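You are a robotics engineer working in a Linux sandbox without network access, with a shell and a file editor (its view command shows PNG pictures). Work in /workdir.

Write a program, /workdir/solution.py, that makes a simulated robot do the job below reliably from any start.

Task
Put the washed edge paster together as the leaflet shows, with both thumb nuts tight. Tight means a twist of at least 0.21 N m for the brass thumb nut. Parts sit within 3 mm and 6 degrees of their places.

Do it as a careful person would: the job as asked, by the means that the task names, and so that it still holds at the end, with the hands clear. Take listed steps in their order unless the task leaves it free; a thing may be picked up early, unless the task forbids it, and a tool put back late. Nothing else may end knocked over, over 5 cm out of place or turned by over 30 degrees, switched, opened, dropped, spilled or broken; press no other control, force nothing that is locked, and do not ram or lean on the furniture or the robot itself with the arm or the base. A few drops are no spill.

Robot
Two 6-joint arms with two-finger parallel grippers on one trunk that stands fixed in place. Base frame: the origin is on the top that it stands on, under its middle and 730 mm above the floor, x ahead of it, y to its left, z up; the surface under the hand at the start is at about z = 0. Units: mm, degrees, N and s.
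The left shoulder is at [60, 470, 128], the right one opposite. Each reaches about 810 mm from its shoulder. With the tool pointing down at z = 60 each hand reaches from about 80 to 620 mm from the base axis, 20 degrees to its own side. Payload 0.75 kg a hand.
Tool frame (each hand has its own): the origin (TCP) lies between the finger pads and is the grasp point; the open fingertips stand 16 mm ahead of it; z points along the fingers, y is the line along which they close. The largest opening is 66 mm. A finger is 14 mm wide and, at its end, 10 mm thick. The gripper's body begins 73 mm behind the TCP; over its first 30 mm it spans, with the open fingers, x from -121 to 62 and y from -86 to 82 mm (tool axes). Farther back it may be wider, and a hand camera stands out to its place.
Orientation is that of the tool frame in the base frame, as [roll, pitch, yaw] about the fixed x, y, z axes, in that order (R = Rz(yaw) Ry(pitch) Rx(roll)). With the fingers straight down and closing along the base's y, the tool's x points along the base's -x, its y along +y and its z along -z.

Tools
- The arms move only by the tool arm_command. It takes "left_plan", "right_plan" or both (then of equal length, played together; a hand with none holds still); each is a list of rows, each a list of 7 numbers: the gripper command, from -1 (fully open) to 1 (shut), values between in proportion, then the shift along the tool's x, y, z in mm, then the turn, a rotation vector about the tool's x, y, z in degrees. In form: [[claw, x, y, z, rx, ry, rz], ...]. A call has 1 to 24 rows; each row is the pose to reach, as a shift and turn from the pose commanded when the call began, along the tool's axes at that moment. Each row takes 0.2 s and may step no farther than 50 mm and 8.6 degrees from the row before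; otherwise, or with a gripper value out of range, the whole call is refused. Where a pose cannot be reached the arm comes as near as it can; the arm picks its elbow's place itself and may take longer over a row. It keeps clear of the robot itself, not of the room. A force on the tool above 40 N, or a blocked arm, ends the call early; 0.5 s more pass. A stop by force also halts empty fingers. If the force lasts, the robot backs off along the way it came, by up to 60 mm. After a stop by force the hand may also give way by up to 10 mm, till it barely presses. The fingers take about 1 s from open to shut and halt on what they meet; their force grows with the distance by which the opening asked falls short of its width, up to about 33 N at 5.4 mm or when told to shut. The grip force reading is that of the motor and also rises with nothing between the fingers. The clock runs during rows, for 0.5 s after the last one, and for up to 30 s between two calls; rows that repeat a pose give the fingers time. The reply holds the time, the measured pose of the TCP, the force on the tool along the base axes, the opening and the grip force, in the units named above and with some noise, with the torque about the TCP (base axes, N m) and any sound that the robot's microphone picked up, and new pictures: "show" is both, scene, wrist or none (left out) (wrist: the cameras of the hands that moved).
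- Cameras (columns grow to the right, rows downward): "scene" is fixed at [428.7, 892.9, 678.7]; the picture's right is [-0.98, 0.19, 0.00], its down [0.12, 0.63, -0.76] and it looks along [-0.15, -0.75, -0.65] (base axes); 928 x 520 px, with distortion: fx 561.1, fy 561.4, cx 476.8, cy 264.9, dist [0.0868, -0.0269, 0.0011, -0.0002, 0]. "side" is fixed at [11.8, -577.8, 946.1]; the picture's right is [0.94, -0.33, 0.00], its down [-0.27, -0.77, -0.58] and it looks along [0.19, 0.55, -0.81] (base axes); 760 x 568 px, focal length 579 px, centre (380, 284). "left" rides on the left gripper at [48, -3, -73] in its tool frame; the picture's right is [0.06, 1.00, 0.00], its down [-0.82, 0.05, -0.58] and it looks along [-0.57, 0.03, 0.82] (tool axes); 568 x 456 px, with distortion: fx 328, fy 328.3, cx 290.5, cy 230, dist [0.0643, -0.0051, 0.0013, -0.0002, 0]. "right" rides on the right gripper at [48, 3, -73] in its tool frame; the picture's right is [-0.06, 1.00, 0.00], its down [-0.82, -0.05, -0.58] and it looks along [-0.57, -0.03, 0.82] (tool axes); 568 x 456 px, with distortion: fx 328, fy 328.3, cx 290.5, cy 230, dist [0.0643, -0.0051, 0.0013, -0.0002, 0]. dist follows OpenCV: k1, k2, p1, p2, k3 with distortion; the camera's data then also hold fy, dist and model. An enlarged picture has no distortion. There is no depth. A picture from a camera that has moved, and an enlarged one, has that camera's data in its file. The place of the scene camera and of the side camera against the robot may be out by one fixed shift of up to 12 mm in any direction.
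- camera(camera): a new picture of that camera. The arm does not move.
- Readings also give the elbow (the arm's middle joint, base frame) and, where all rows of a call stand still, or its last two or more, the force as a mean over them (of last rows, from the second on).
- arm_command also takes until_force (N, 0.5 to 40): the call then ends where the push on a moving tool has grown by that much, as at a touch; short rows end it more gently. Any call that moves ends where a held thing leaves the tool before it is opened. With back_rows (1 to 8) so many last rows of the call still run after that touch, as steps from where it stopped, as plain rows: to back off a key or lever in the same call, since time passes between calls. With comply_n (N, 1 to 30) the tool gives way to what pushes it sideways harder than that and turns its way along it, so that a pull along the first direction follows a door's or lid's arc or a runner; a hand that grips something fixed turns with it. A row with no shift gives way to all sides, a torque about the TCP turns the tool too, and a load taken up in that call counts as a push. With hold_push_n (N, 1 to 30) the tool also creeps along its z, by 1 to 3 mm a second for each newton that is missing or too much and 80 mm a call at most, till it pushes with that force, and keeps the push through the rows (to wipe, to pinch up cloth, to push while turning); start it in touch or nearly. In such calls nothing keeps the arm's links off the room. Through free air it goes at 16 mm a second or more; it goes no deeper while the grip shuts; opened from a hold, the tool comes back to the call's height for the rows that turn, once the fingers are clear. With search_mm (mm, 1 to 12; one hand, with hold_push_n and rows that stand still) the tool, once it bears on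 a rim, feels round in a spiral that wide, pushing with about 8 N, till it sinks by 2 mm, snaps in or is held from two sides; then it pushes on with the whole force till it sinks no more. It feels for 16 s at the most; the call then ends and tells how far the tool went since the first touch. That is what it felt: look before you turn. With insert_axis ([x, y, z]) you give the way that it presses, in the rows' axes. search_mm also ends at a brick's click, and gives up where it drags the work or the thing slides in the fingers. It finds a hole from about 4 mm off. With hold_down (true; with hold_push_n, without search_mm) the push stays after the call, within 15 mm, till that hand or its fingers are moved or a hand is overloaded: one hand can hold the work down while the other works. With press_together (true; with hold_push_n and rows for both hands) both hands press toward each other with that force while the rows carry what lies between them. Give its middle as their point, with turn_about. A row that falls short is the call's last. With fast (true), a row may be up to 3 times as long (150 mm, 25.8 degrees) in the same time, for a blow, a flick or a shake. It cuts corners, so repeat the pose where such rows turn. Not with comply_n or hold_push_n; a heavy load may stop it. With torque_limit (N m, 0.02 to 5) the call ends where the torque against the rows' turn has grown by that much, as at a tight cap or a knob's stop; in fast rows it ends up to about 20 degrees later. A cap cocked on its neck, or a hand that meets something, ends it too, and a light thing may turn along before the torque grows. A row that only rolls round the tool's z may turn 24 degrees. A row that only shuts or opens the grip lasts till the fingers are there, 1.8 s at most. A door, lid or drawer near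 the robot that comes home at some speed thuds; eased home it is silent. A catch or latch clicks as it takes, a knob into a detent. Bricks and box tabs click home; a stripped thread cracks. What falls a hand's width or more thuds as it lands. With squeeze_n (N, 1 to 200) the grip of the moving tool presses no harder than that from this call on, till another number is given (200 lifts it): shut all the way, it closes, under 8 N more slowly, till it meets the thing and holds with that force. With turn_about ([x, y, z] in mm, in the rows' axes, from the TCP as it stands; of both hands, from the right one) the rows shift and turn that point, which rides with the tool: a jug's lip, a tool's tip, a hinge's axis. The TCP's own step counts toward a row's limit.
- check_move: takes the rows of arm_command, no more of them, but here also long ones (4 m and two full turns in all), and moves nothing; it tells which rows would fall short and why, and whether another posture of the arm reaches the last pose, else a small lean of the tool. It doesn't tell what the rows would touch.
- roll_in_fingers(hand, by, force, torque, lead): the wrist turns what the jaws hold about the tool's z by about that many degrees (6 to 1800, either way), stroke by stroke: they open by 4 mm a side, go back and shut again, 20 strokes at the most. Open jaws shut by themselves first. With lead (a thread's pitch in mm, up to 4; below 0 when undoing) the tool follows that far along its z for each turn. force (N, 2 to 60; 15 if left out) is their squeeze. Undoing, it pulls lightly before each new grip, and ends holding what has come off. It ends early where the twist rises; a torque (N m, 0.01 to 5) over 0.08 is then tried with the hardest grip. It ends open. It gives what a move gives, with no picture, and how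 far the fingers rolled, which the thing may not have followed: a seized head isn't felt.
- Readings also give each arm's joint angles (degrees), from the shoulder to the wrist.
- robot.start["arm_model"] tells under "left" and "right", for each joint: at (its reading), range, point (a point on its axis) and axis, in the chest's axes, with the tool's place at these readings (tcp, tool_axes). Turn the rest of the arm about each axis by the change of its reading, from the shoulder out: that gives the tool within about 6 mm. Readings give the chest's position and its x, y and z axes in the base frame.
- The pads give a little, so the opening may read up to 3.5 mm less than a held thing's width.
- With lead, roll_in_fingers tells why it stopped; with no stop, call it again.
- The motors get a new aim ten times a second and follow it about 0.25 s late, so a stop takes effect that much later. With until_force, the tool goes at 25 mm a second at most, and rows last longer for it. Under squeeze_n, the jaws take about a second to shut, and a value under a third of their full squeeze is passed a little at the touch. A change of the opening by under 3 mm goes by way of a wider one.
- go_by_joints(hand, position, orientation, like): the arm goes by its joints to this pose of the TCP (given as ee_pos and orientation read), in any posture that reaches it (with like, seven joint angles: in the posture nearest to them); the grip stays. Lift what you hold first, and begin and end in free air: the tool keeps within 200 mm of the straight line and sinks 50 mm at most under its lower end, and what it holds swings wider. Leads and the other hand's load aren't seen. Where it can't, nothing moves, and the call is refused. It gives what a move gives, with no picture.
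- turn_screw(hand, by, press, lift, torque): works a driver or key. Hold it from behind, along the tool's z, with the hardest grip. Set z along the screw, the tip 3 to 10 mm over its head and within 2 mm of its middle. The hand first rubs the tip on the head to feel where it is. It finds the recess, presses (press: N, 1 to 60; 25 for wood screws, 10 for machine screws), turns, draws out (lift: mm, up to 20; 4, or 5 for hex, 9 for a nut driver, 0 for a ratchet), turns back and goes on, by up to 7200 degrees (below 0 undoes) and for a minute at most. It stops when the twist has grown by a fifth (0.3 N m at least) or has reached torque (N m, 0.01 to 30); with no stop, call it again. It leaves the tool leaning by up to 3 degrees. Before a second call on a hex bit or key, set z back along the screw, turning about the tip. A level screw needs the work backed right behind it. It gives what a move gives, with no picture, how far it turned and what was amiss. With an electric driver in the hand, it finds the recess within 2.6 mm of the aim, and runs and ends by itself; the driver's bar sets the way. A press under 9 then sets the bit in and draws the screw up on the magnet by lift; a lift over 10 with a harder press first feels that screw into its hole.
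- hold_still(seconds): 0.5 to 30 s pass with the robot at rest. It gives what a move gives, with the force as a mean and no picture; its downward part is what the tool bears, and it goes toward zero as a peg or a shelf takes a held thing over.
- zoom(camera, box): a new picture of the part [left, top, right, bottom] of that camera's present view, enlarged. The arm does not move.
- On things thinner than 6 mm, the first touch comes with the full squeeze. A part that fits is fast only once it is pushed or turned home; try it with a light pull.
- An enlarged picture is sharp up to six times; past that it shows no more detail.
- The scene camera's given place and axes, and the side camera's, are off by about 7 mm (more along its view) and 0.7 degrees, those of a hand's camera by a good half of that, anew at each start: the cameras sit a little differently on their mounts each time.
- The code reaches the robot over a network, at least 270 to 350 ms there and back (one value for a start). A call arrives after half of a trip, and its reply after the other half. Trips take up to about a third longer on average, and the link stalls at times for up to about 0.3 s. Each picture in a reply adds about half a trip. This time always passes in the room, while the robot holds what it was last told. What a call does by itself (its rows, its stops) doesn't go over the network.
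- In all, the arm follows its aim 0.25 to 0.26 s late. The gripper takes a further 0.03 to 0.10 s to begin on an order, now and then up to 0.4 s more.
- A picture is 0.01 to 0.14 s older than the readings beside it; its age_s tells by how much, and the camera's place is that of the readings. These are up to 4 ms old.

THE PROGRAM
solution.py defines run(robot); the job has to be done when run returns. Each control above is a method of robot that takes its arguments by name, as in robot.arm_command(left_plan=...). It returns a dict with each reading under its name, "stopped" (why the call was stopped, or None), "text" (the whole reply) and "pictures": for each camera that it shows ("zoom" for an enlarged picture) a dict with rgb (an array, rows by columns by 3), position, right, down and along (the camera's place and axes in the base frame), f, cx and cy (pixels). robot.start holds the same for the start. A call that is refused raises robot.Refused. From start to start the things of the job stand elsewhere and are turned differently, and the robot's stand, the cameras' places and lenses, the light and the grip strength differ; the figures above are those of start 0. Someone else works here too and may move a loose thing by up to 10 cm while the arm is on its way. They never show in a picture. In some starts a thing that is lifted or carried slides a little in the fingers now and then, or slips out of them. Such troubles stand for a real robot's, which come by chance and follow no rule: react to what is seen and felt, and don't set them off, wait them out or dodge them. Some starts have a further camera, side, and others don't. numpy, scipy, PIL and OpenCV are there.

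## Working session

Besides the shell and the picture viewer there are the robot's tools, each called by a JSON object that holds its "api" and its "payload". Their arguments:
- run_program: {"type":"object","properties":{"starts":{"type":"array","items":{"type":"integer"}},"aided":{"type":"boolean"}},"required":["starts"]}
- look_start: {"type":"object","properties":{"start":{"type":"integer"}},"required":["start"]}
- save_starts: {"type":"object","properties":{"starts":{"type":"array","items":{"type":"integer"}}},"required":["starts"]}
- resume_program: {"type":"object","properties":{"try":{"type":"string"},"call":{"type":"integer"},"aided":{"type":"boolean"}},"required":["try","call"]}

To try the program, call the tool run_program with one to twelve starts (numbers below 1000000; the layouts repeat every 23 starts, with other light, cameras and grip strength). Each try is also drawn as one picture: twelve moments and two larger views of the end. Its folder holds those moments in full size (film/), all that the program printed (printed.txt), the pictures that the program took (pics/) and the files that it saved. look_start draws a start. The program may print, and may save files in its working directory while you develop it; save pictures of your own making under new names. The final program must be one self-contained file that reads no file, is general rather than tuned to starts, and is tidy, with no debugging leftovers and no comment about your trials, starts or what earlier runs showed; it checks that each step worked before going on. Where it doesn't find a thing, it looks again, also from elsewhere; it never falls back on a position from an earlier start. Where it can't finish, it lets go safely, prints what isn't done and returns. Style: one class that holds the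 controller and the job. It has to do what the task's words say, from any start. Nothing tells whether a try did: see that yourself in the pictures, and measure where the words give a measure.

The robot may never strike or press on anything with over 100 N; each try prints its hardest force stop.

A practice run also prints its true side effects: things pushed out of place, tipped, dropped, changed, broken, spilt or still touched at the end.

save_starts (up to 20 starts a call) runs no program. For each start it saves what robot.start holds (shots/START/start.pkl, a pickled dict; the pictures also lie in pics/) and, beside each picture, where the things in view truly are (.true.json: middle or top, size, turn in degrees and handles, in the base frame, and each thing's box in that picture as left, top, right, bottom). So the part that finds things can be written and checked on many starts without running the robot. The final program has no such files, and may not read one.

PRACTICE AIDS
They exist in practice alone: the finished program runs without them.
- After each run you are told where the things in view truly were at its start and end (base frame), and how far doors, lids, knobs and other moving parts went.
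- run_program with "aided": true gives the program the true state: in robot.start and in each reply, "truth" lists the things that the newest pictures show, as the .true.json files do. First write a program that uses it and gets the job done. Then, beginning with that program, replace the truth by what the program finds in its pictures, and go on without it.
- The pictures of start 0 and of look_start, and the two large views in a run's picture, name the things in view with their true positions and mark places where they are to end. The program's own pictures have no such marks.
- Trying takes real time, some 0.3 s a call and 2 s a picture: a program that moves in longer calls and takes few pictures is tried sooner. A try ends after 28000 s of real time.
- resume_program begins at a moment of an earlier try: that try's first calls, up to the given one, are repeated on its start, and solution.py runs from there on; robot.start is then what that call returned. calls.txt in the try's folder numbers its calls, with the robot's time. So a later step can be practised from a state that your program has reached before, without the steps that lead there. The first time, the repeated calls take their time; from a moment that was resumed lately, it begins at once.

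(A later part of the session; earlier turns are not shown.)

{"api": "run_program", "payload": {"starts": [149,150,151,152,153,154,155,156,157,158], "aided": true}}

```text
start 149: the program ran to its end; ended at 1473 s after 880 calls; force stops 0; side effects: none; picture: runs/057_start149/film.png
truly, at the start (base frame, mm): edge paster frame middle [354.0, -1.0, 59.0], turned -6.0 degrees; white paste trough middle [223.0, 166.0, 13.0], turned -49.0 degrees; brass bearing middle [542.0, 319.0, 12.0], turned 68.0 degrees; blue bearing middle [200.0, 415.0, 17.0], turned -31.0 degrees; keeper plate middle [268.0, -178.0, 6.0], turned -68.0 degrees; brass bearing middle [336.0, 283.0, 12.0], turned -161.0 degrees; blue bearing middle [399.0, 318.0, 17.0], turned -1.0 degrees; keeper plate middle [128.0, 59.0, 6.0], turned -94.0 degrees; steel paste roller middle [363.0, -247.0, 34.0], turned -90.0 degrees; grey rubber roller middle [134.0, -238.0, 15.0], turned 135.0 degrees; red paste wiper middle [206.0, 293.0, 38.0], turned -3.0 degrees; yellow feed table middle [458.0, 197.0, 39.0], turned -97.0 degrees; brass thumb nut middle [76.0, -296.0, 9.0], turned -14.0 degrees; brass thumb nut middle [492.0, -316.0, 9.0], turned -3.0 degrees; roller cradle middle [398.0, -237.0, 18.0], turned -90.0 degrees; leaflet middle [619.0, 2.0, 133.0], turned -91.0 degrees
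truly, at the end (base frame, mm): edge paster frame middle [354.0, -1.0, 59.0], turned -6.0 degrees; white paste trough middle [355.0, 6.0, 27.0], turned 174.0 degrees; brass bearing middle [433.0, -1.0, 46.0], turned -5.0 degrees; blue bearing middle [431.0, -1.0, 75.0], turned -6.0 degrees; keeper plate middle [433.0, -1.0, 99.0], turned 176.0 degrees; brass bearing middle [276.0, 14.0, 46.0], turned 175.0 degrees; blue bearing middle [276.0, 14.0, 75.0], turned -5.0 degrees; keeper plate middle [277.0, 14.0, 99.0], turned 174.0 degrees; steel paste roller middle [364.0, 6.0, 52.0], turned -5.0 degrees; grey rubber roller middle [353.0, 6.0, 86.0], turned 174.0 degrees; red paste wiper middle [358.0, 44.0, 52.0], turned -6.0 degrees; yellow feed table middle [350.0, -43.0, 53.0], turned -6.0 degrees; brass thumb nut middle [279.0, 37.0, 113.0], turned 112.0 degrees; brass thumb nut middle [434.0, 22.0, 113.0], turned -86.0 degrees; brown bag bundle middle [190.0, -650.0, 71.0], turned -90.0 degrees; white bag bundle middle [190.0, -696.0, 71.0], turned -90.0 degrees
The edge paster is put together, and both thumb nuts are tight. 
real 1419 cpu 147 calls 880

start 150: the program ran to its end; ended at 1866 s after 1030 calls; force stops 0; side effects: none; picture: runs/057_start150/film.png
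truly, at the start (base frame, mm): edge paster frame middle [196.0, -177.0, 59.0], turned 2.0 degrees; white paste trough middle [289.0, -23.0, 13.0], turned 64.0 degrees; brass bearing middle [70.0, 45.0, 12.0], turned 105.0 degrees; blue bearing middle [64.0, 274.0, 17.0], turned 7.0 degrees; keeper plate middle [477.0, 19.0, 6.0], turned 164.0 degrees; brass bearing middle [212.0, 176.0, 12.0], turned 0.0 degrees; blue bearing middle [317.0, 193.0, 17.0], turned -82.0 degrees; keeper plate middle [187.0, 79.0, 6.0], turned 44.0 degrees; steel paste roller middle [373.0, -230.0, 34.0], turned -93.0 degrees; grey rubber roller middle [133.0, -332.0, 15.0], turned -158.0 degrees; red paste wiper middle [427.0, 102.0, 38.0], turned 18.0 degrees; yellow feed table middle [646.0, 327.0, 39.0], turned -83.0 degrees; brass thumb nut middle [234.0, -368.0, 9.0], turned 71.0 degrees; brass thumb nut middle [389.0, -14.0, 9.0], turned 23.0 degrees; letter a block middle [323.0, 586.0, 14.0], turned -90.0 degrees; roller cradle middle [409.0, -222.0, 18.0], turned -93.0 degrees
truly, at the end (base frame, mm): edge paster frame middle [196.0, -176.0, 59.0], turned 2.0 degrees; white paste trough middle [195.0, -168.0, 27.0], turned -178.0 degrees; brass bearing middle [118.0, -171.0, 46.0], turned -178.0 degrees; blue bearing middle [274.0, -165.0, 75.0], turned -178.0 degrees; keeper plate middle [274.0, -164.0, 99.0], turned -177.0 degrees; brass bearing middle [274.0, -165.0, 46.0], turned -178.0 degrees; blue bearing middle [117.0, -171.0, 75.0], turned 2.0 degrees; keeper plate middle [118.0, -171.0, 99.0], turned -177.0 degrees; steel paste roller middle [206.0, -167.0, 52.0], turned 2.0 degrees; grey rubber roller middle [197.0, -168.0, 86.0], turned 2.0 degrees; red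 paste wiper middle [194.0, -132.0, 52.0], turned 2.0 degrees; yellow feed table middle [198.0, -218.0, 53.0], turned 2.0 degrees; brass thumb nut middle [116.0, -149.0, 113.0], turned -29.0 degrees; brass thumb nut middle [272.0, -142.0, 113.0], turned 98.0 degrees; letter a block middle [323.0, 586.0, 14.0], turned -90.0 degrees; letter e block middle [255.0, 586.0, 14.0], turned -96.0 degrees
Trouble: the keeper plate is not where it was.
Trouble: the thumb nut does not go in.
The edge paster is put together, and both thumb nuts are tight. 
real 1741 cpu 208 calls 1030

start 151: the program ran to its end; ended at 1418 s after 743 calls; force stops 0; side effects: none; picture: runs/057_start151/film.png
truly, at the start (base frame, mm): edge paster frame middle [323.0, -22.0, 59.0], turned -102.0 degrees; white paste trough middle [48.0, 142.0, 13.0], turned 63.0 degrees; brass bearing middle [402.0, 271.0, 12.0], turned -3.0 degrees; blue bearing middle [190.0, 262.0, 17.0], turned 46.0 degrees; keeper plate middle [184.0, -197.0, 6.0], turned 25.0 degrees; brass bearing middle [553.0, 341.0, 12.0], turned 111.0 degrees; blue bearing middle [335.0, 460.0, 17.0], turned 178.0 degrees; keeper plate middle [156.0, -65.0, 6.0], turned 162.0 degrees; steel paste roller middle [435.0, -286.0, 26.0], turned -14.0 degrees; grey rubber roller middle [258.0, -421.0, 15.0], turned 79.0 degrees; red paste wiper middle [326.0, 188.0, 38.0], turned -135.0 degrees; yellow feed table middle [325.0, 341.0, 39.0], turned 89.0 degrees; brass thumb nut middle [81.0, -130.0, 9.0], turned -101.0 degrees; brass thumb nut middle [197.0, -345.0, 9.0], turned -123.0 degrees; roller cradle middle [399.0, -264.0, 18.0], turned -92.0 degrees; leaflet middle [605.0, 66.0, 133.0], turned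 -90.0 degrees
truly, at the end (base frame, mm): edge paster frame middle [323.0, -22.0, 59.0], turned -102.0 degrees; white paste trough middle [331.0, -25.0, 27.0], turned 78.0 degrees; brass bearing middle [348.0, 53.0, 46.0], turned 78.0 degrees; blue bearing middle [348.0, 53.0, 75.0], turned -102.0 degrees; keeper plate middle [315.0, -101.0, 99.0], turned 78.0 degrees; brass bearing middle [315.0, -101.0, 46.0], turned 78.0 degrees; blue bearing middle [315.0, -101.0, 75.0], turned -102.0 degrees; keeper plate middle [348.0, 51.0, 99.0], turned 78.0 degrees; steel paste roller middle [330.0, -34.0, 52.0], turned -102.0 degrees; grey rubber roller middle [331.0, -25.0, 86.0], turned 78.0 degrees; red paste wiper middle [367.0, -32.0, 52.0], turned -102.0 degrees; yellow feed table middle [283.0, -14.0, 53.0], turned -102.0 degrees; brass thumb nut middle [370.0, 47.0, 113.0], turned -101.0 degrees; brass thumb nut middle [337.0, -105.0, 113.0], turned 144.0 degrees; letter a block middle [323.0, 586.0, 14.0], turned -90.0 degrees; letter e block middle [255.0, 586.0, 14.0], turned -96.0 degrees
The edge paster is put together, and both thumb nuts are tight. 
real 1381 cpu 164 calls 743

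start 152: the program ran to its end; ended at 1408 s after 778 calls; force stops 0; side effects: none; picture: runs/057_start152/film.png
truly, at the start (base frame, mm): edge paster frame middle [400.0, -23.0, 59.0], turned 103.0 degrees; white paste trough middle [232.0, 171.0, 13.0], turned -117.0 degrees; brass bearing middle [446.0, 214.0, 12.0], turned 132.0 degrees; blue bearing middle [319.0, 424.0, 17.0], turned 5.0 degrees; keeper plate middle [241.0, -92.0, 6.0], turned -91.0 degrees; brass bearing middle [73.0, 185.0, 12.0], turned 58.0 degrees; blue bearing middle [127.0, 20.0, 17.0], turned -71.0 degrees; keeper plate middle [276.0, -316.0, 6.0], turned -12.0 degrees; steel paste roller middle [399.0, -267.0, 34.0], turned -101.0 degrees; grey rubber roller middle [247.0, -291.0, 15.0], turned 71.0 degrees; red paste wiper middle [122.0, -47.0, 38.0], turned 164.0 degrees; yellow feed table middle [408.0, 347.0, 39.0], turned -24.0 degrees; brass thumb nut middle [236.0, -147.0, 9.0], turned -133.0 degrees; brass thumb nut middle [222.0, -465.0, 9.0], turned 140.0 degrees; roller cradle middle [435.0, -264.0, 18.0], turned -101.0 degrees; leaflet middle [624.0, -50.0, 133.0], turned -90.0 degrees
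truly, at the end (base frame, mm): edge paster frame middle [400.0, -23.0, 59.0], turned 103.0 degrees; white paste trough middle [393.0, -26.0, 27.0], turned 103.0 degrees; brass bearing middle [375.0, 51.0, 46.0], turned 103.0 degrees; blue bearing middle [375.0, 52.0, 75.0], turned 103.0 degrees; keeper plate middle [375.0, 51.0, 99.0], turned -77.0 degrees; brass bearing middle [410.0, -101.0, 46.0], turned 103.0 degrees; blue bearing middle [410.0, -102.0, 75.0], turned -77.0 degrees; keeper plate middle [410.0, -101.0, 99.0], turned 103.0 degrees; steel paste roller middle [390.0, -16.0, 52.0], turned 103.0 degrees; grey rubber roller middle [393.0, -26.0, 86.0], turned 103.0 degrees; red paste wiper middle [356.0, -33.0, 52.0], turned 103.0 degrees; yellow feed table middle [441.0, -14.0, 53.0], turned 103.0 degrees; brass thumb nut middle [387.0, -106.0, 113.0], turned -50.0 degrees; brass thumb nut middle [352.0, 46.0, 113.0], turned -31.0 degrees; letter a block middle [323.0, 536.0, 14.0], turned -90.0 degrees; letter e block middle [255.0, 536.0, 14.0], turned -96.0 degrees
Trouble: the right hand was held up: stopped in row 10 (right hand): the held thing left the tool; the commanded pose is now the measured one.
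The edge paster is put together, and both thumb nuts are tight. 
real 1394 cpu 157 calls 778

start 153: the program ran to its end; ended at 1323 s after 685 calls; force stops 0; side effects: none; picture: runs/057_start153/film.png
truly, at the start (base frame, mm): edge paster frame middle [337.0, -14.0, 59.0], turned -111.0 degrees; white paste trough middle [294.0, 212.0, 13.0], turned -145.0 degrees; brass bearing middle [363.0, 302.0, 12.0], turned 53.0 degrees; blue bearing middle [183.0, 30.0, 17.0], turned 159.0 degrees; keeper plate middle [475.0, -352.0, 6.0], turned 137.0 degrees; brass bearing middle [426.0, 147.0, 12.0], turned -103.0 degrees; blue bearing middle [76.0, 268.0, 17.0], turned -107.0 degrees; keeper plate middle [201.0, -299.0, 6.0], turned 33.0 degrees; steel paste roller middle [316.0, -290.0, 34.0], turned -80.0 degrees; grey rubber roller middle [245.0, -264.0, 17.0], turned -111.0 degrees; red paste wiper middle [283.0, 407.0, 38.0], turned -84.0 degrees; yellow feed table middle [413.0, 414.0, 39.0], turned -90.0 degrees; brass thumb nut middle [275.0, -442.0, 9.0], turned -72.0 degrees; brass thumb nut middle [111.0, 22.0, 9.0], turned 104.0 degrees; roller cradle middle [349.0, -275.0, 18.0], turned -80.0 degrees; letter a block middle [323.0, 586.0, 14.0], turned -90.0 degrees
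truly, at the end (base frame, mm): edge paster frame middle [337.0, -14.0, 59.0], turned -111.0 degrees; white paste trough middle [344.0, -18.0, 27.0], turned 69.0 degrees; brass bearing middle [315.0, -90.0, 46.0], turned -111.0 degrees; blue bearing middle [315.0, -90.0, 75.0], turned -111.0 degrees; keeper plate middle [316.0, -90.0, 99.0], turned -111.0 degrees; brass bearing middle [372.0, 56.0, 46.0], turned -111.0 degrees; blue bearing middle [372.0, 56.0, 75.0], turned -111.0 degrees; keeper plate middle [373.0, 56.0, 99.0], turned -111.0 degrees; steel paste roller middle [340.0, -27.0, 52.0], turned -111.0 degrees; grey rubber roller middle [343.0, -18.0, 86.0], turned 69.0 degrees; red paste wiper middle [378.0, -30.0, 52.0], turned -111.0 degrees; yellow feed table middle [297.0, 2.0, 53.0], turned -112.0 degrees; brass thumb nut middle [337.0, -98.0, 113.0], turned 56.0 degrees; brass thumb nut middle [394.0, 47.0, 113.0], turned 157.0 degrees; letter a block middle [323.0, 586.0, 14.0], turned -90.0 degrees; letter e block middle [255.0, 586.0, 14.0], turned -96.0 degrees
The edge paster is put together, and both thumb nuts are tight. 
real 1306 cpu 185 calls 685

start 154: the program ran to its end; ended at 1331 s after 676 calls; force stops 0; side effects: none; picture: runs/057_start154/film.png
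truly, at the start (base frame, mm): edge paster frame middle [314.0, 30.0, 59.0], turned -89.0 degrees; white paste trough middle [420.0, 227.0, 13.0], turned 7.0 degrees; brass bearing middle [457.0, 319.0, 12.0], turned -19.0 degrees; blue bearing middle [430.0, 139.0, 17.0], turned 103.0 degrees; keeper plate middle [406.0, -143.0, 6.0], turned 46.0 degrees; brass bearing middle [376.0, 446.0, 12.0], turned -7.0 degrees; blue bearing middle [201.0, 408.0, 17.0], turned -108.0 degrees; keeper plate middle [204.0, -317.0, 6.0], turned -6.0 degrees; steel paste roller middle [299.0, -431.0, 21.0], turned 163.0 degrees; grey rubber roller middle [200.0, -213.0, 15.0], turned -154.0 degrees; red paste wiper middle [162.0, 292.0, 38.0], turned -131.0 degrees; yellow feed table middle [278.0, 283.0, 39.0], turned 131.0 degrees; brass thumb nut middle [162.0, -36.0, 9.0], turned 74.0 degrees; brass thumb nut middle [133.0, -311.0, 9.0], turned 62.0 degrees; roller cradle middle [395.0, -270.0, 18.0], turned -90.0 degrees; leaflet middle [617.0, 48.0, 133.0], turned -89.0 degrees
truly, at the end (base frame, mm): edge paster frame middle [314.0, 30.0, 59.0], turned -89.0 degrees; white paste trough middle [322.0, 30.0, 27.0], turned -89.0 degrees; brass bearing middle [322.0, -48.0, 46.0], turned -89.0 degrees; blue bearing middle [320.0, 108.0, 75.0], turned 91.0 degrees; keeper plate middle [323.0, -48.0, 99.0], turned -89.0 degrees; brass bearing middle [321.0, 108.0, 46.0], turned -89.0 degrees; blue bearing middle [323.0, -49.0, 75.0], turned 91.0 degrees; keeper plate middle [321.0, 108.0, 99.0], turned 90.0 degrees; steel paste roller middle [322.0, 21.0, 52.0], turned -89.0 degrees; grey rubber roller middle [321.0, 29.0, 86.0], turned 91.0 degrees; red paste wiper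 middle [358.0, 30.0, 52.0], turned -89.0 degrees; yellow feed table middle [271.0, 30.0, 53.0], turned -89.0 degrees; brass thumb nut middle [344.0, 108.0, 113.0], turned 117.0 degrees; brass thumb nut middle [345.0, -48.0, 113.0], turned -105.0 degrees; letter a block middle [323.0, 586.0, 14.0], turned -90.0 degrees; letter e block middle [255.0, 586.0, 14.0], turned -96.0 degrees
Trouble: the rubber roller has left the fingers.
Trouble: the right hand was held up: stopped in row 1 (right hand): the held thing left the tool; the commanded pose is now the measured one.
Trouble: the keeper plate has left the fingers.
Trouble: the right hand was held up: stopped in row 1 (right hand): the held thing left the tool; the commanded pose is now the measured one.
Trouble: the thumb nut is not where it was.
The edge paster is put together, and both thumb nuts are tight. 
real 1310 cpu 171 calls 676

start 155: the program ran to its end; ended at 1373 s after 707 calls; force stops 0; side effects: none; picture: runs/057_start155/film.png
truly, at the start (base frame, mm): edge paster frame middle [186.0, -66.0, 59.0], turned -22.0 degrees; white paste trough middle [339.0, 301.0, 13.0], turned -3.0 degrees; brass bearing middle [332.0, 115.0, 12.0], turned 67.0 degrees; blue bearing middle [398.0, 18.0, 17.0], turned 166.0 degrees; keeper plate middle [49.0, -222.0, 6.0], turned 100.0 degrees; brass bearing middle [453.0, 45.0, 12.0], turned -8.0 degrees; blue bearing middle [83.0, 109.0, 17.0], turned -79.0 degrees; keeper plate middle [206.0, -235.0, 6.0], turned 177.0 degrees; steel paste roller middle [495.0, -394.0, 26.0], turned -20.0 degrees; grey rubber roller middle [224.0, -396.0, 15.0], turned 98.0 degrees; red paste wiper middle [284.0, 193.0, 38.0], turned -1.0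 degrees; yellow feed table middle [60.0, 200.0, 39.0], turned 9.0 degrees; brass thumb nut middle [367.0, -148.0, 9.0], turned -176.0 degrees; brass thumb nut middle [320.0, -222.0, 9.0], turned -87.0 degrees; roller cradle middle [395.0, -370.0, 18.0], turned -90.0 degrees; leaflet middle [605.0, -104.0, 133.0], turned -92.0 degrees
truly, at the end (base frame, mm): edge paster frame middle [186.0, -66.0, 59.0], turned -22.0 degrees; white paste trough middle [189.0, -59.0, 27.0], turned 158.0 degrees; brass bearing middle [116.0, -29.0, 46.0], turned -23.0 degrees; blue bearing middle [262.0, -89.0, 75.0], turned 158.0 degrees; keeper plate middle [117.0, -30.0, 99.0], turned 157.0 degrees; brass bearing middle [261.0, -89.0, 46.0], turned -23.0 degrees; blue bearing middle [116.0, -29.0, 75.0], turned -22.0 degrees; keeper plate middle [262.0, -90.0, 99.0], turned 158.0 degrees; steel paste roller middle [197.0, -62.0, 52.0], turned -23.0 degrees; grey rubber roller middle [190.0, -60.0, 86.0], turned 158.0 degrees; red paste wiper middle [203.0, -26.0, 52.0], turned -22.0 degrees; yellow feed table middle [170.0, -105.0, 53.0], turned -23.0 degrees; brass thumb nut middle [270.0, -67.0, 113.0], turned -95.0 degrees; brass thumb nut middle [126.0, -8.0, 113.0], turned 40.0 degrees; letter a block middle [323.0, 486.0, 14.0], turned -90.0 degrees; letter h block middle [323.0, 548.0, 14.0], turned -82.0 degrees
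Trouble: the left hand was held up: stopped in row 1 (left hand): the held thing left the tool; the commanded pose is now the measured one.
Trouble: the left hand was held up: stopped in row 1 (left hand): the held thing left the tool; the commanded pose is now the measured one.
The edge paster is put together, and both thumb nuts are tight. 
real 1379 cpu 154 calls 707

start 156: the program ran to its end; ended at 1262 s after 700 calls; force stops 0; side effects: none; picture: runs/057_start156/film.png
truly, at the start (base frame, mm): edge paster frame middle [312.0, -108.0, 59.0], turned 4.0 degrees; white paste trough middle [265.0, 62.0, 13.0], turned -44.0 degrees; brass bearing middle [288.0, 161.0, 12.0], turned -101.0 degrees; blue bearing middle [176.0, 356.0, 17.0], turned 9.0 degrees; keeper plate middle [58.0, -326.0, 6.0], turned -179.0 degrees; brass bearing middle [436.0, 165.0, 12.0], turned 180.0 degrees; blue bearing middle [92.0, 189.0, 17.0], turned -140.0 degrees; keeper plate middle [537.0, -362.0, 6.0], turned -76.0 degrees; steel paste roller middle [316.0, -343.0, 34.0], turned -103.0 degrees; grey rubber roller middle [238.0, -287.0, 15.0], turned 106.0 degrees; red paste wiper middle [442.0, 67.0, 38.0], turned -139.0 degrees; yellow feed table middle [426.0, 312.0, 39.0], turned 14.0 degrees; brass thumb nut middle [475.0, -125.0, 9.0], turned -163.0 degrees; brass thumb nut middle [139.0, -286.0, 9.0], turned -174.0 degrees; leaflet middle [623.0, -70.0, 133.0], turned -90.0 degrees; roller cradle middle [353.0, -341.0, 18.0], turned -103.0 degrees
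truly, at the end (base frame, mm): edge paster frame middle [312.0, -108.0, 59.0], turned 4.0 degrees; white paste trough middle [311.0, -101.0, 27.0], turned 5.0 degrees; brass bearing middle [234.0, -106.0, 46.0], turned 4.0 degrees; blue bearing middle [389.0, -95.0, 75.0], turned -175.0 degrees; keeper plate middle [388.0, -94.0, 99.0], turned 4.0 degrees; brass bearing middle [389.0, -94.0, 46.0], turned -176.0 degrees; blue bearing middle [233.0, -106.0, 75.0], turned 4.0 degrees; keeper plate middle [234.0, -106.0, 99.0], turned 5.0 degrees; steel paste roller middle [322.0, -100.0, 52.0], turned 4.0 degrees; grey rubber roller middle [310.0, -100.0, 86.0], turned -176.0 degrees; red paste wiper middle [309.0, -64.0, 52.0], turned 4.0 degrees; yellow feed table middle [315.0, -150.0, 53.0], turned 4.0 degrees; brass thumb nut middle [232.0, -83.0, 113.0], turned 178.0 degrees; brass thumb nut middle [387.0, -72.0, 113.0], turned -22.0 degrees; letter a block middle [323.0, 486.0, 14.0], turned -90.0 degrees; letter h block middle [323.0, 548.0, 14.0], turned -82.0 degrees
The edge paster is put together, and both thumb nuts are tight. 
real 1267 cpu 132 calls 700

start 157: the program ran to its end; ended at 1221 s after 652 calls; force stops 0; side effects: none; picture: runs/057_start157/film.png
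truly, at the start (base frame, mm): edge paster frame middle [293.0, -74.0, 59.0], turned -3.0 degrees; white paste trough middle [94.0, 114.0, 13.0], turned -32.0 degrees; brass bearing middle [393.0, 372.0, 12.0], turned -118.0 degrees; blue bearing middle [101.0, 202.0, 17.0], turned -93.0 degrees; keeper plate middle [108.0, -295.0, 6.0], turned -167.0 degrees; brass bearing middle [233.0, 135.0, 12.0], turned 100.0 degrees; blue bearing middle [117.0, 16.0, 17.0], turned -117.0 degrees; keeper plate middle [232.0, -572.0, 6.0], turned -178.0 degrees; steel paste roller middle [338.0, -411.0, 34.0], turned -99.0 degrees; grey rubber roller middle [459.0, -466.0, 15.0], turned 54.0 degrees; red paste wiper middle [303.0, -228.0, 38.0], turned -11.0 degrees; yellow feed table middle [326.0, 121.0, 39.0], turned 162.0 degrees; brass thumb nut middle [155.0, -218.0, 9.0], turned -103.0 degrees; brass thumb nut middle [220.0, -359.0, 9.0], turned -131.0 degrees; letter a block middle [273.0, 486.0, 14.0], turned -90.0 degrees; letter h block middle [273.0, 548.0, 14.0], turned -82.0 degrees
truly, at the end (base frame, mm): edge paster frame middle [293.0, -75.0, 59.0], turned -4.0 degrees; white paste trough middle [293.0, -67.0, 27.0], turned -4.0 degrees; brass bearing middle [371.0, -72.0, 46.0], turned -4.0 degrees; blue bearing middle [215.0, -63.0, 75.0], turned -4.0 degrees; keeper plate middle [371.0, -73.0, 99.0], turned -4.0 degrees; brass bearing middle [217.0, -62.0, 46.0], turned -4.0 degrees; blue bearing middle [371.0, -73.0, 75.0], turned -4.0 degrees; keeper plate middle [215.0, -63.0, 99.0], turned -4.0 degrees; steel paste roller middle [304.0, -68.0, 52.0], turned -4.0 degrees; grey rubber roller middle [293.0, -68.0, 86.0], turned 176.0 degrees;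 red paste wiper middle [296.0, -32.0, 52.0], turned -4.0 degrees; yellow feed table middle [290.0, -117.0, 53.0], turned -4.0 degrees; brass thumb nut middle [217.0, -40.0, 113.0], turned 109.0 degrees; brass thumb nut middle [373.0, -49.0, 113.0], turned 88.0 degrees; letter a block middle [273.0, 486.0, 14.0], turned -90.0 degrees; roller cradle middle [374.0, -406.0, 18.0], turned -99.0 degrees
Trouble: the trough is not where it was.
The edge paster is put together, and both thumb nuts are tight. 
real 1240 cpu 132 calls 652

start 158: the program ran to its end; ended at 1261 s after 687 calls; force stops 0; side effects: none; picture: runs/057_start158/film.png
truly, at the start (base frame, mm): edge paster frame middle [259.0, 20.0, 59.0], turned -172.0 degrees; white paste trough middle [442.0, -63.0, 13.0], turned -99.0 degrees; brass bearing middle [159.0, 211.0, 12.0], turned -59.0 degrees; blue bearing middle [251.0, 293.0, 17.0], turned 3.0 degrees; keeper plate middle [160.0, -241.0, 6.0], turned 85.0 degrees; brass bearing middle [215.0, 463.0, 12.0], turned -51.0 degrees; blue bearing middle [454.0, 188.0, 17.0], turned 64.0 degrees; keeper plate middle [111.0, -127.0, 6.0], turned 132.0 degrees; steel paste roller middle [286.0, -465.0, 21.0], turned 55.0 degrees; grey rubber roller middle [465.0, -293.0, 21.0], turned 2.0 degrees; red paste wiper middle [331.0, 291.0, 38.0], turned -67.0 degrees; yellow feed table middle [324.0, 409.0, 39.0], turned -10.0 degrees; brass thumb nut middle [310.0, -108.0, 9.0], turned 173.0 degrees; brass thumb nut middle [101.0, -349.0, 9.0], turned 15.0 degrees; roller cradle middle [389.0, -290.0, 18.0], turned -89.0 degrees; leaflet middle [620.0, -9.0, 133.0], turned -91.0 degrees
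truly, at the end (base frame, mm): edge paster frame middle [259.0, 20.0, 59.0], turned -172.0 degrees; white paste trough middle [260.0, 11.0, 27.0], turned -172.0 degrees; brass bearing middle [182.0, 1.0, 46.0], turned -172.0 degrees; blue bearing middle [183.0, 1.0, 75.0], turned 8.0 degrees; keeper plate middle [337.0, 21.0, 99.0], turned 8.0 degrees; brass bearing middle [338.0, 23.0, 46.0], turned 8.0 degrees; blue bearing middle [338.0, 22.0, 75.0], turned 8.0 degrees; keeper plate middle [184.0, 1.0, 99.0], turned 8.0 degrees; steel paste roller middle [251.0, 11.0, 52.0], turned -172.0 degrees; grey rubber roller middle [261.0, 12.0, 86.0], turned 8.0 degrees; red paste wiper middle [265.0, -24.0, 52.0], turned -173.0 degrees; yellow feed table middle [254.0, 62.0, 53.0], turned -173.0 degrees; brass thumb nut middle [186.0, -21.0, 113.0], turned 59.0 degrees; brass thumb nut middle [340.0, -1.0, 113.0], turned 171.0 degrees; letter a block middle [323.0, 586.0, 14.0], turned -90.0 degrees; letter e block middle [255.0, 586.0, 14.0], turned -96.0 degrees
The edge paster is put together, and both thumb nuts are tight. 
real 1244 cpu 123 calls 687
```

```bash
cd /workdir; cat src/a_geom.py src/d_arm.py
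```

```text
"""Put the edge paster together as its leaflet shows, and tighten both thumb nuts.

The hands' cameras find the frame and the parts by laying the edges of their models on the pictures, and the frame
serves to calibrate both arms. Each part is then looked at closely, gripped, measured in the fingers, felt into its
place and looked at again. After a trouble the hands are emptied, what was lost is sought, and the step starts anew.
"""
import functools
import itertools
from types import SimpleNamespace as Record

import cv2
import numpy as np
from scipy.ndimage import gaussian_filter1d, label, maximum_filter1d
from scipy.spatial import ConvexHull
from scipy.spatial.transform import Rotation

X, Y, Z = np.eye(3)
DOWN = np.diag([-1.0, 1.0, -1.0, 1.0])


# ---------------------------------------------------------------- poses (4 x 4, mm, degrees)

def shift(x=0.0, y=0.0, z=0.0):
    pose = np.eye(4)
    pose[:3, 3] = x, y, z
    return pose


def turn(axis, degrees):
    pose = np.eye(4)
    pose[:3, :3] = cv2.Rodrigues(np.radians(degrees) * np.asarray(axis, float))[0]
    return pose


def turned_about(point, axis, degrees):
    return shift(*point) @ turn(axis, degrees) @ shift(*-point)


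def inv(pose):
    out = np.eye(4)
    out[:3, :3] = pose[:3, :3].T
    out[:3, 3] = -pose[:3, :3].T @ pose[:3, 3]
    return out


def carry(pose, points):
    return points @ pose[:3, :3].T + pose[:3, 3]


def from_step(step):
    """The pose that shifts by step[:3] and turns by the rotation vector step[3:]."""
    pose = turn(step[3:], 1.0)
    pose[:3, 3] = step[:3]
    return pose


def to_step(pose):
    return np.r_[pose[:3, 3], np.degrees(Rotation.from_matrix(pose[:3, :3]).as_rotvec())]


def unit(vectors):
    return vectors / (np.linalg.norm(vectors, axis=-1, keepdims=True) + 1e-12)


def yaw_of(pose):
    return np.degrees(np.arctan2(pose[1, 0], pose[0, 0]))


def flattened(pose):
    """The nearest pose that stands upright on the table."""
    return shift(*pose[:2, 3]) @ turn(Z, yaw_of(pose))


def wrap(degrees):
    return (degrees + 180.0) % 360.0 - 180.0


# ---------------------------------------------------------------- shapes: unions of convex solids

def solid(corners, colour=None, rounding=0.0):
    """A convex solid. One without a colour is only kept clear of, and never looked for in a picture."""
    return Record(corners=np.array(corners, float), colour=colour, rounding=rounding)


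def block(xs, ys, zs, colour=None, rounding=0.0):
    return solid(list(itertools.product(xs, ys, zs)), colour, rounding)


def circle(radius, sides):
    angles = np.arange(sides) * 2 * np.pi / sides
    return radius * np.c_[np.cos(angles), np.sin(angles)]


def peg(x, y, profile, colour=None, sides=16):
    """An upright round solid; profile lists (z, radius)."""
    return solid([(x + a, y + b, z) for z, r in profile for a, b in circle(r, sides)], colour)


def drum(profile, colour, sides=24):
    """A round solid about the x axis; profile lists (x, radius)."""
    return solid([(x, a, b) for x, r in profile for a, b in circle(r, sides)], colour)


def faces_and_edges(corners):
    hull = ConvexHull(corners)
    _, first, face_of = np.unique(hull.equations.round(5) + 0.0, axis=0, return_index=True, return_inverse=True)
    planes, face_of, edges = hull.equations[first], face_of.ravel(), []
    for i, triangle in enumerate(hull.simplices):
        for k, j in enumerate(hull.neighbors[i]):
            if j > i and planes[face_of[i], :3] @ planes[face_of[j], :3] < 0.99999:
                a, b = np.delete(triangle, k)
                edges.append((corners[a], corners[b], planes[face_of[i], :3], planes[face_of[j], :3]))
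    return planes, edges


def depth_inside(shape, points):
    """How deep each point lies in the shape (below 0: about how far outside)."""
    height = shape.planes[:, :3] @ points.T + shape.planes[:, 3:]
    return -np.min([face.max(axis=0) for face in np.split(height, shape.first_plane[1:])], axis=0)


def make_shape(solids, rims=(), spacing=1.0, coarse=5.0):
    """Planes for ray and clearance tests, and points along the edges that a camera can see.

    rims are further outlines on its top or bottom, such as holes, as (corner points, colour)."""
    planes, rows, colours, wire = [], [], [], []

    def add_edge(a, b, normal_a, normal_b, rounding, colour):
        count = max(1, round(np.linalg.norm(b - a) / spacing))
        for share in (np.arange(count) + 0.5) / count:
            rows.append(np.r_[a + share * (b - a), unit(b - a), normal_a, normal_b, rounding])
            colours.append(colour)

    for part in solids:
        faces, edges = faces_and_edges(part.corners)
        planes.append(faces)
        for edge in edges:
            wire.append(np.linspace(edge[0], edge[1], int(np.linalg.norm(edge[1] - edge[0]) / coarse) + 2))
            if part.colour:
                add_edge(*edge, part.rounding, part.colour)
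    for outline, colour in rims:
        facing = Z if outline[0, 2] > 0 else -Z
        for a, b in zip(outline, np.roll(outline, -1, axis=0)):
            add_edge(a, b, facing, facing, -1.0, colour)
    corners = np.vstack([part.corners for part in solids])
    shape = Record(solids=solids, planes=np.vstack(planes), low=corners.min(axis=0), high=corners.max(axis=0),
                   first_plane=np.cumsum([0] + [len(p) for p in planes[:-1]]), corners=corners)
    wire = np.vstack(wire)
    shape.wire = wire[np.unique((wire / 2).round(), axis=0, return_index=True)[1]]
    shape.middle = (shape.low + shape.high) / 2
    shape.radius = np.linalg.norm(corners - shape.middle, axis=1).max()
    if rows:
        rows = np.array(rows)
        points, normal_a, normal_b, rim = rows[:, :3], rows[:, 6:9], rows[:, 9:12], rows[:, 12] < 0
        overlap = (normal_a * normal_b).sum(axis=1, keepdims=True)
        covered = sum(depth_inside(shape, points + 0.15 * face + 0.3 * unit(overlap * face - other)) > 0
                      for face, other in ((normal_a, normal_b), (normal_b, normal_a)))
        keep = np.flatnonzero(rim | (covered == 0))
        keep = np.random.default_rng(0).permutation(keep)
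        shape.edge = Record(point=points[keep], along=rows[keep, 3:6], normal_a=normal_a[keep],
                            normal_b=normal_b[keep], rounding=np.maximum(rows[keep, 12], 0), rim=rim[keep],
                            colour=np.array(colours)[keep])
    return shape


def gap_between(shape_a, pose_a, shape_b, pose_b, far=30.0):
    """About how far apart two shapes are; below 0 where they overlap, and at most far."""
    if np.linalg.norm(carry(pose_a, shape_a.middle) - carry(pose_b, shape_b.middle)) > (
            shape_a.radius + shape_b.radius + far):
        return far
    gap, between = far, inv(pose_b) @ pose_a
    for shape, points in ((shape_b, carry(between, shape_a.wire)), (shape_a, carry(inv(between), shape_b.wire))):
        points = points[((points > shape.low - gap) & (points < shape.high + gap)).all(axis=1)]
        if len(points):
            gap = min(gap, -depth_inside(shape, points).max())
    return gap


def hidden_by(shape, eye, points, margin=0.0):
    """Whether the shape, grown by margin, lies between the eye and each point (all in the shape's axes)."""
    normals = shape.planes[:, :3].astype(np.float32)
    start = normals @ eye.astype(np.float32) + (shape.planes[:, 3] - margin).astype(np.float32)
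    slope = (points - eye).astype(np.float32) @ normals.T
    slope[np.abs(slope) < 1e-6] = 1e-6
    cross = -start / slope
    enter = np.maximum.reduceat(np.where(slope < 0, cross, 0.0), shape.first_plane, axis=1)
    leave = np.minimum.reduceat(np.where(slope > 0, cross, 1.0), shape.first_plane, axis=1)
    return (enter < leave).any(axis=1)


# ---------------------------------------------------------------- the arms

LINKS = (((0, 0, 0), Z), ((0, 0, 0), Y), ((59.55, 0, 300), Y), ((0, 0, 300), Z), ((0, 0, 0), Y), ((0, 0, 0), Z))
HAND_LENGTH = 199.7
JOINT_SIGNS = {"left": (-1, 1, 1, -1, 1, -1), "right": (1, 1, 1, 1, 1, 1)}
LOWEST = np.array([-150.0, -80.0, 30.0, -110.0, 15.0, -168.0])
HIGHEST = np.array([150.0, 68.5, 168.0, 110.0, 122.0, 168.0])
JOINT_PLAY = np.array([0.05, 0.1, 0.12, 0.05, 0.05, 0.05])
# How far each hidden error may be: the joints' zeros, the shoulder's pose, the hand's pose on the wrist.
ERROR_SIZES = np.array([2.0, 1.0, 1.3, 3.0, 1.6, 2.6, 4, 4, 2, 0.3, 0.3, 0.1, 1.5, 1.5, 1.5, 0.3, 0.3, 0.3])
FRAME_DOUBT = np.diag([15.0, 15.0, 0, 0, 0, 3.0])[:, [0, 1, 5]]


def link_poses(shoulder, joints):
    poses = [shoulder]
    for (offset, axis), angle in zip(LINKS, joints):
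        link = turn(axis, angle)
        link[:3, 3] = offset
        poses.append(poses[-1] @ link)
    return poses[1:]


def tool_pose(shoulder, joints):
    return link_poses(shoulder, joints)[-1] @ shift(z=HAND_LENGTH)


def solve_joints(shoulder, tools):
    """The joint angles, elbow up, for any stack of tool poses. Out of reach, the elbow comes out straight."""
    local = inv(shoulder) @ tools
    x, y, z = np.moveaxis(local[..., :3, 3] - HAND_LENGTH * local[..., :3, 2], -1, 0)
    upper, fore, crook = np.hypot(59.55, 300), 300.0, np.arctan2(59.55, 300)
    bend = np.arccos(np.clip((x * x + y * y + z * z - upper ** 2 - fore ** 2) / (2 * upper * fore), -1, 1))
    waist = np.arctan2(y, x)
    lift = np.arctan2(np.hypot(x, y), z) - np.arctan2(fore * np.sin(bend), upper + fore * np.cos(bend))
    cos, sin = np.cos([waist, lift + bend])[..., None], np.sin([waist, lift + bend])[..., None]
    outward = cos[0] * local[..., 0, :3] + sin[0] * local[..., 1, :3]
    row_x = cos[1] * outward - sin[1] * local[..., 2, :3]
    row_y = cos[0] * local[..., 1, :3] - sin[0] * local[..., 0, :3]
    row_z = sin[1] * outward + cos[1] * local[..., 2, :3]
    return np.degrees(np.stack([waist, lift - crook, bend + crook, np.arctan2(row_y[..., 2], row_x[..., 2]),
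                                np.arccos(np.clip(row_z[..., 2], -1, 1)),
                                np.arctan2(row_z[..., 1], -row_z[..., 0])], axis=-1))


def tool_effects(shoulder, joints, point):
    """How a point of the tool shifts (mm) and the tool turns for a degree of each joint (6 x 6, base axes)."""
    poses = link_poses(shoulder, joints)
    axes = np.array([pose[:3, :3] @ axis for pose, (_, axis) in zip(poses, LINKS)])
    arms = carry(poses[-1], point + HAND_LENGTH * Z) - np.array([pose[:3, 3] for pose in poses])
    return np.c_[np.radians(np.cross(axes, arms)), axes].T


def read_joints(reply, hand, shoulder):
    """The joint readings, which come in tenths of a degree, sharpened by the reading of the tool's place."""
    joints = np.delete(reply[hand + "_joint angles"], 2) * JOINT_SIGNS[hand]
    effects = tool_effects(shoulder, joints, np.zeros(3))[:3]
    miss = reply[hand + "_ee_pos"] - tool_pose(shoulder, joints)[:3, 3]
    return joints + effects.T @ np.linalg.solve(effects @ effects.T + 8 * np.eye(3), miss)


def gravity_sag(joints):
    """By how many degrees the soft joints hang below their aim."""
    upper, fore = np.sin(np.radians([joints[1] + 11, joints[1] + joints[2]]))
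    return np.array([0, 0.9 * upper + 0.63 * fore, 0.47 * fore, 0, 0, 0])


def friction_lag(joints):
    """By about how many degrees friction holds the joints back."""
    return 0.48 * np.abs(gravity_sag(joints)) + (0.09, 0.23, 0.21, 0.14, 0.16, 0.15)


def make_arm(hand, start):
    """An arm as its readings have it (drawn_...) and as it truly stands (shoulder, zeros, tip, mount)."""
    chest = shift(*start["chest position"]).round()
    shoulder = chest @ shift(*start["arm_model"][hand]["point"][1])
    joints = read_joints(start, hand, shoulder)
    mount = inv(tool_pose(shoulder, joints)) @ camera_pose(start["pictures"][hand])
    arm = Record(hand=hand, drawn_shoulder=shoulder, drawn_mount=mount, mount=mount,
                 lens=make_view(start["pictures"][hand]),
                 reading=joints, intent=joints, aim=joints - gravity_sag(joints), leaning=np.zeros(6), adrift=True,
                 claw=-1.0, opening=start[hand + "_opening"], load=None)
    return with_errors(arm, np.zeros(len(ERROR_SIZES)))


def with_errors(arm, errors):
    sizes = errors * ERROR_SIZES
    arm.errors, arm.zeros = errors, sizes[:6]
    arm.shoulder, arm.tip = arm.drawn_shoulder @ from_step(sizes[6:12]), from_step(sizes[12:])
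    return arm


def tool_at(arm, joints):
    """Where the tool truly is at these joint readings."""
    return tool_pose(arm.shoulder, joints + arm.zeros) @ arm.tip


def joints_for(arm, tools):
    return solve_joints(arm.shoulder, tools @ inv(arm.tip)) - arm.zeros


def strain(arm, joints):
    """A cost that grows near the joints' limits and is infinite beyond them."""
    room = np.minimum(joints - LOWEST, HIGHEST - joints)
    room[..., 2] = np.minimum(room[..., 2], joints[..., 2] + arm.zeros[2] - LOWEST[2])
    cost = np.exp(-np.maximum(room, 0) / (5, 2, 8, 25, 6, 5)) @ (1, 1, 3, 1, 1, 1)
    return np.where(room.min(axis=-1) < 0, np.inf, cost)


def lean_into_reach(arm, tool, most=40.0):
    """Joints that bring the TCP there with the hand tipped toward the shoulder as little as may be, or None."""
    joints = joints_for(arm, tool)
    if np.isfinite(strain(arm, joints)):
        return joints
    x, y = unit(tool[:2, 3] - arm.shoulder[:2, 3])
    leans = Rotation.from_rotvec(np.radians(np.arange(0.1, most, 0.1))[:, None] * (y, -x, 0)).as_matrix()
    tools = np.repeat(tool[None], len(leans), axis=0)
    tools[:, :3, :3] = leans @ tool[:3, :3]
    joints = joints_for(arm, tools)
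    within = np.flatnonzero(np.isfinite(strain(arm, joints)))
    return joints[within[0]] if len(within) else None


def fine_step(arm, tool, point):
    """Joints that bring a point of the tool to where this pose has it.

    The three heavy joints cannot make a small step well, least of all backward: the others make up for them."""
    goal = lean_into_reach(arm, tool)
    if goal is None:
        return None
    change, effects = goal - arm.reading, tool_effects(arm.shoulder, arm.reading + arm.zeros, point)
    levers, weighted = np.linalg.norm(effects[:3], axis=0), effects * np.c_[[5, 5, 1.3, 2.5, 2.5, 2.5]]
    wanted, free = weighted @ change, np.ones(6, bool)
    for _ in range(3):
        free[:3] &= (np.abs(change) * levers > np.where(change * arm.leaning < 0, 2.0, 0.6))[:3]
        change = np.zeros(6)
        change[free] = np.linalg.lstsq(weighted[:, free], wanted, rcond=1e-2)[0]
    return arm.reading + change


def frame_in_camera(arm, errors, joints, frame):
    trial = with_errors(Record(**vars(arm)), errors)
    return inv(tool_at(trial, joints) @ trial.mount) @ frame


def error_effects(arms, arm, joints, frame):
    """The step of the frame, as this arm's camera sees it, for each hidden error of the arms and of its own place."""
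    back = inv(frame_in_camera(arm, arm.errors, joints, frame))
    own = np.array([to_step(back @ frame_in_camera(arm, arm.errors + nudge, joints, frame)) / 0.01
                    for nudge in 0.01 * np.eye(len(arm.errors))]).T
    return np.hstack([own * (other is arm) for other in arms] + [FRAME_DOUBT])


def fit_errors(arms, sightings, frame):
    """Find the hidden errors that explain all sightings of the frame. Gives its pose, and their covariance."""
    floor = np.diag([0.4, 0.4, 0.5, 0.12, 0.12, 0.12]) ** 2
    for _ in range(3):
        pull = -np.concatenate([arm.errors for arm in arms] + [np.zeros(3)])
        stiffness = np.eye(len(pull))
        for arm, joints, seen, covariance in sightings:
            effects = error_effects(arms, arm, joints, frame)
            miss = to_step(inv(frame_in_camera(arm, arm.errors, joints, frame)) @ seen)
            weight = np.linalg.inv(covariance + floor)
            stiffness, pull = stiffness + effects.T @ weight @ effects, pull + effects.T @ weight @ miss
        step = np.linalg.solve(stiffness, pull)
        for arm, change in zip(arms, np.split(step[:-3], len(arms))):
            with_errors(arm, arm.errors + change)
        frame = frame @ from_step(FRAME_DOUBT @ step[-3:])
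    return frame, np.linalg.inv(stiffness)
```

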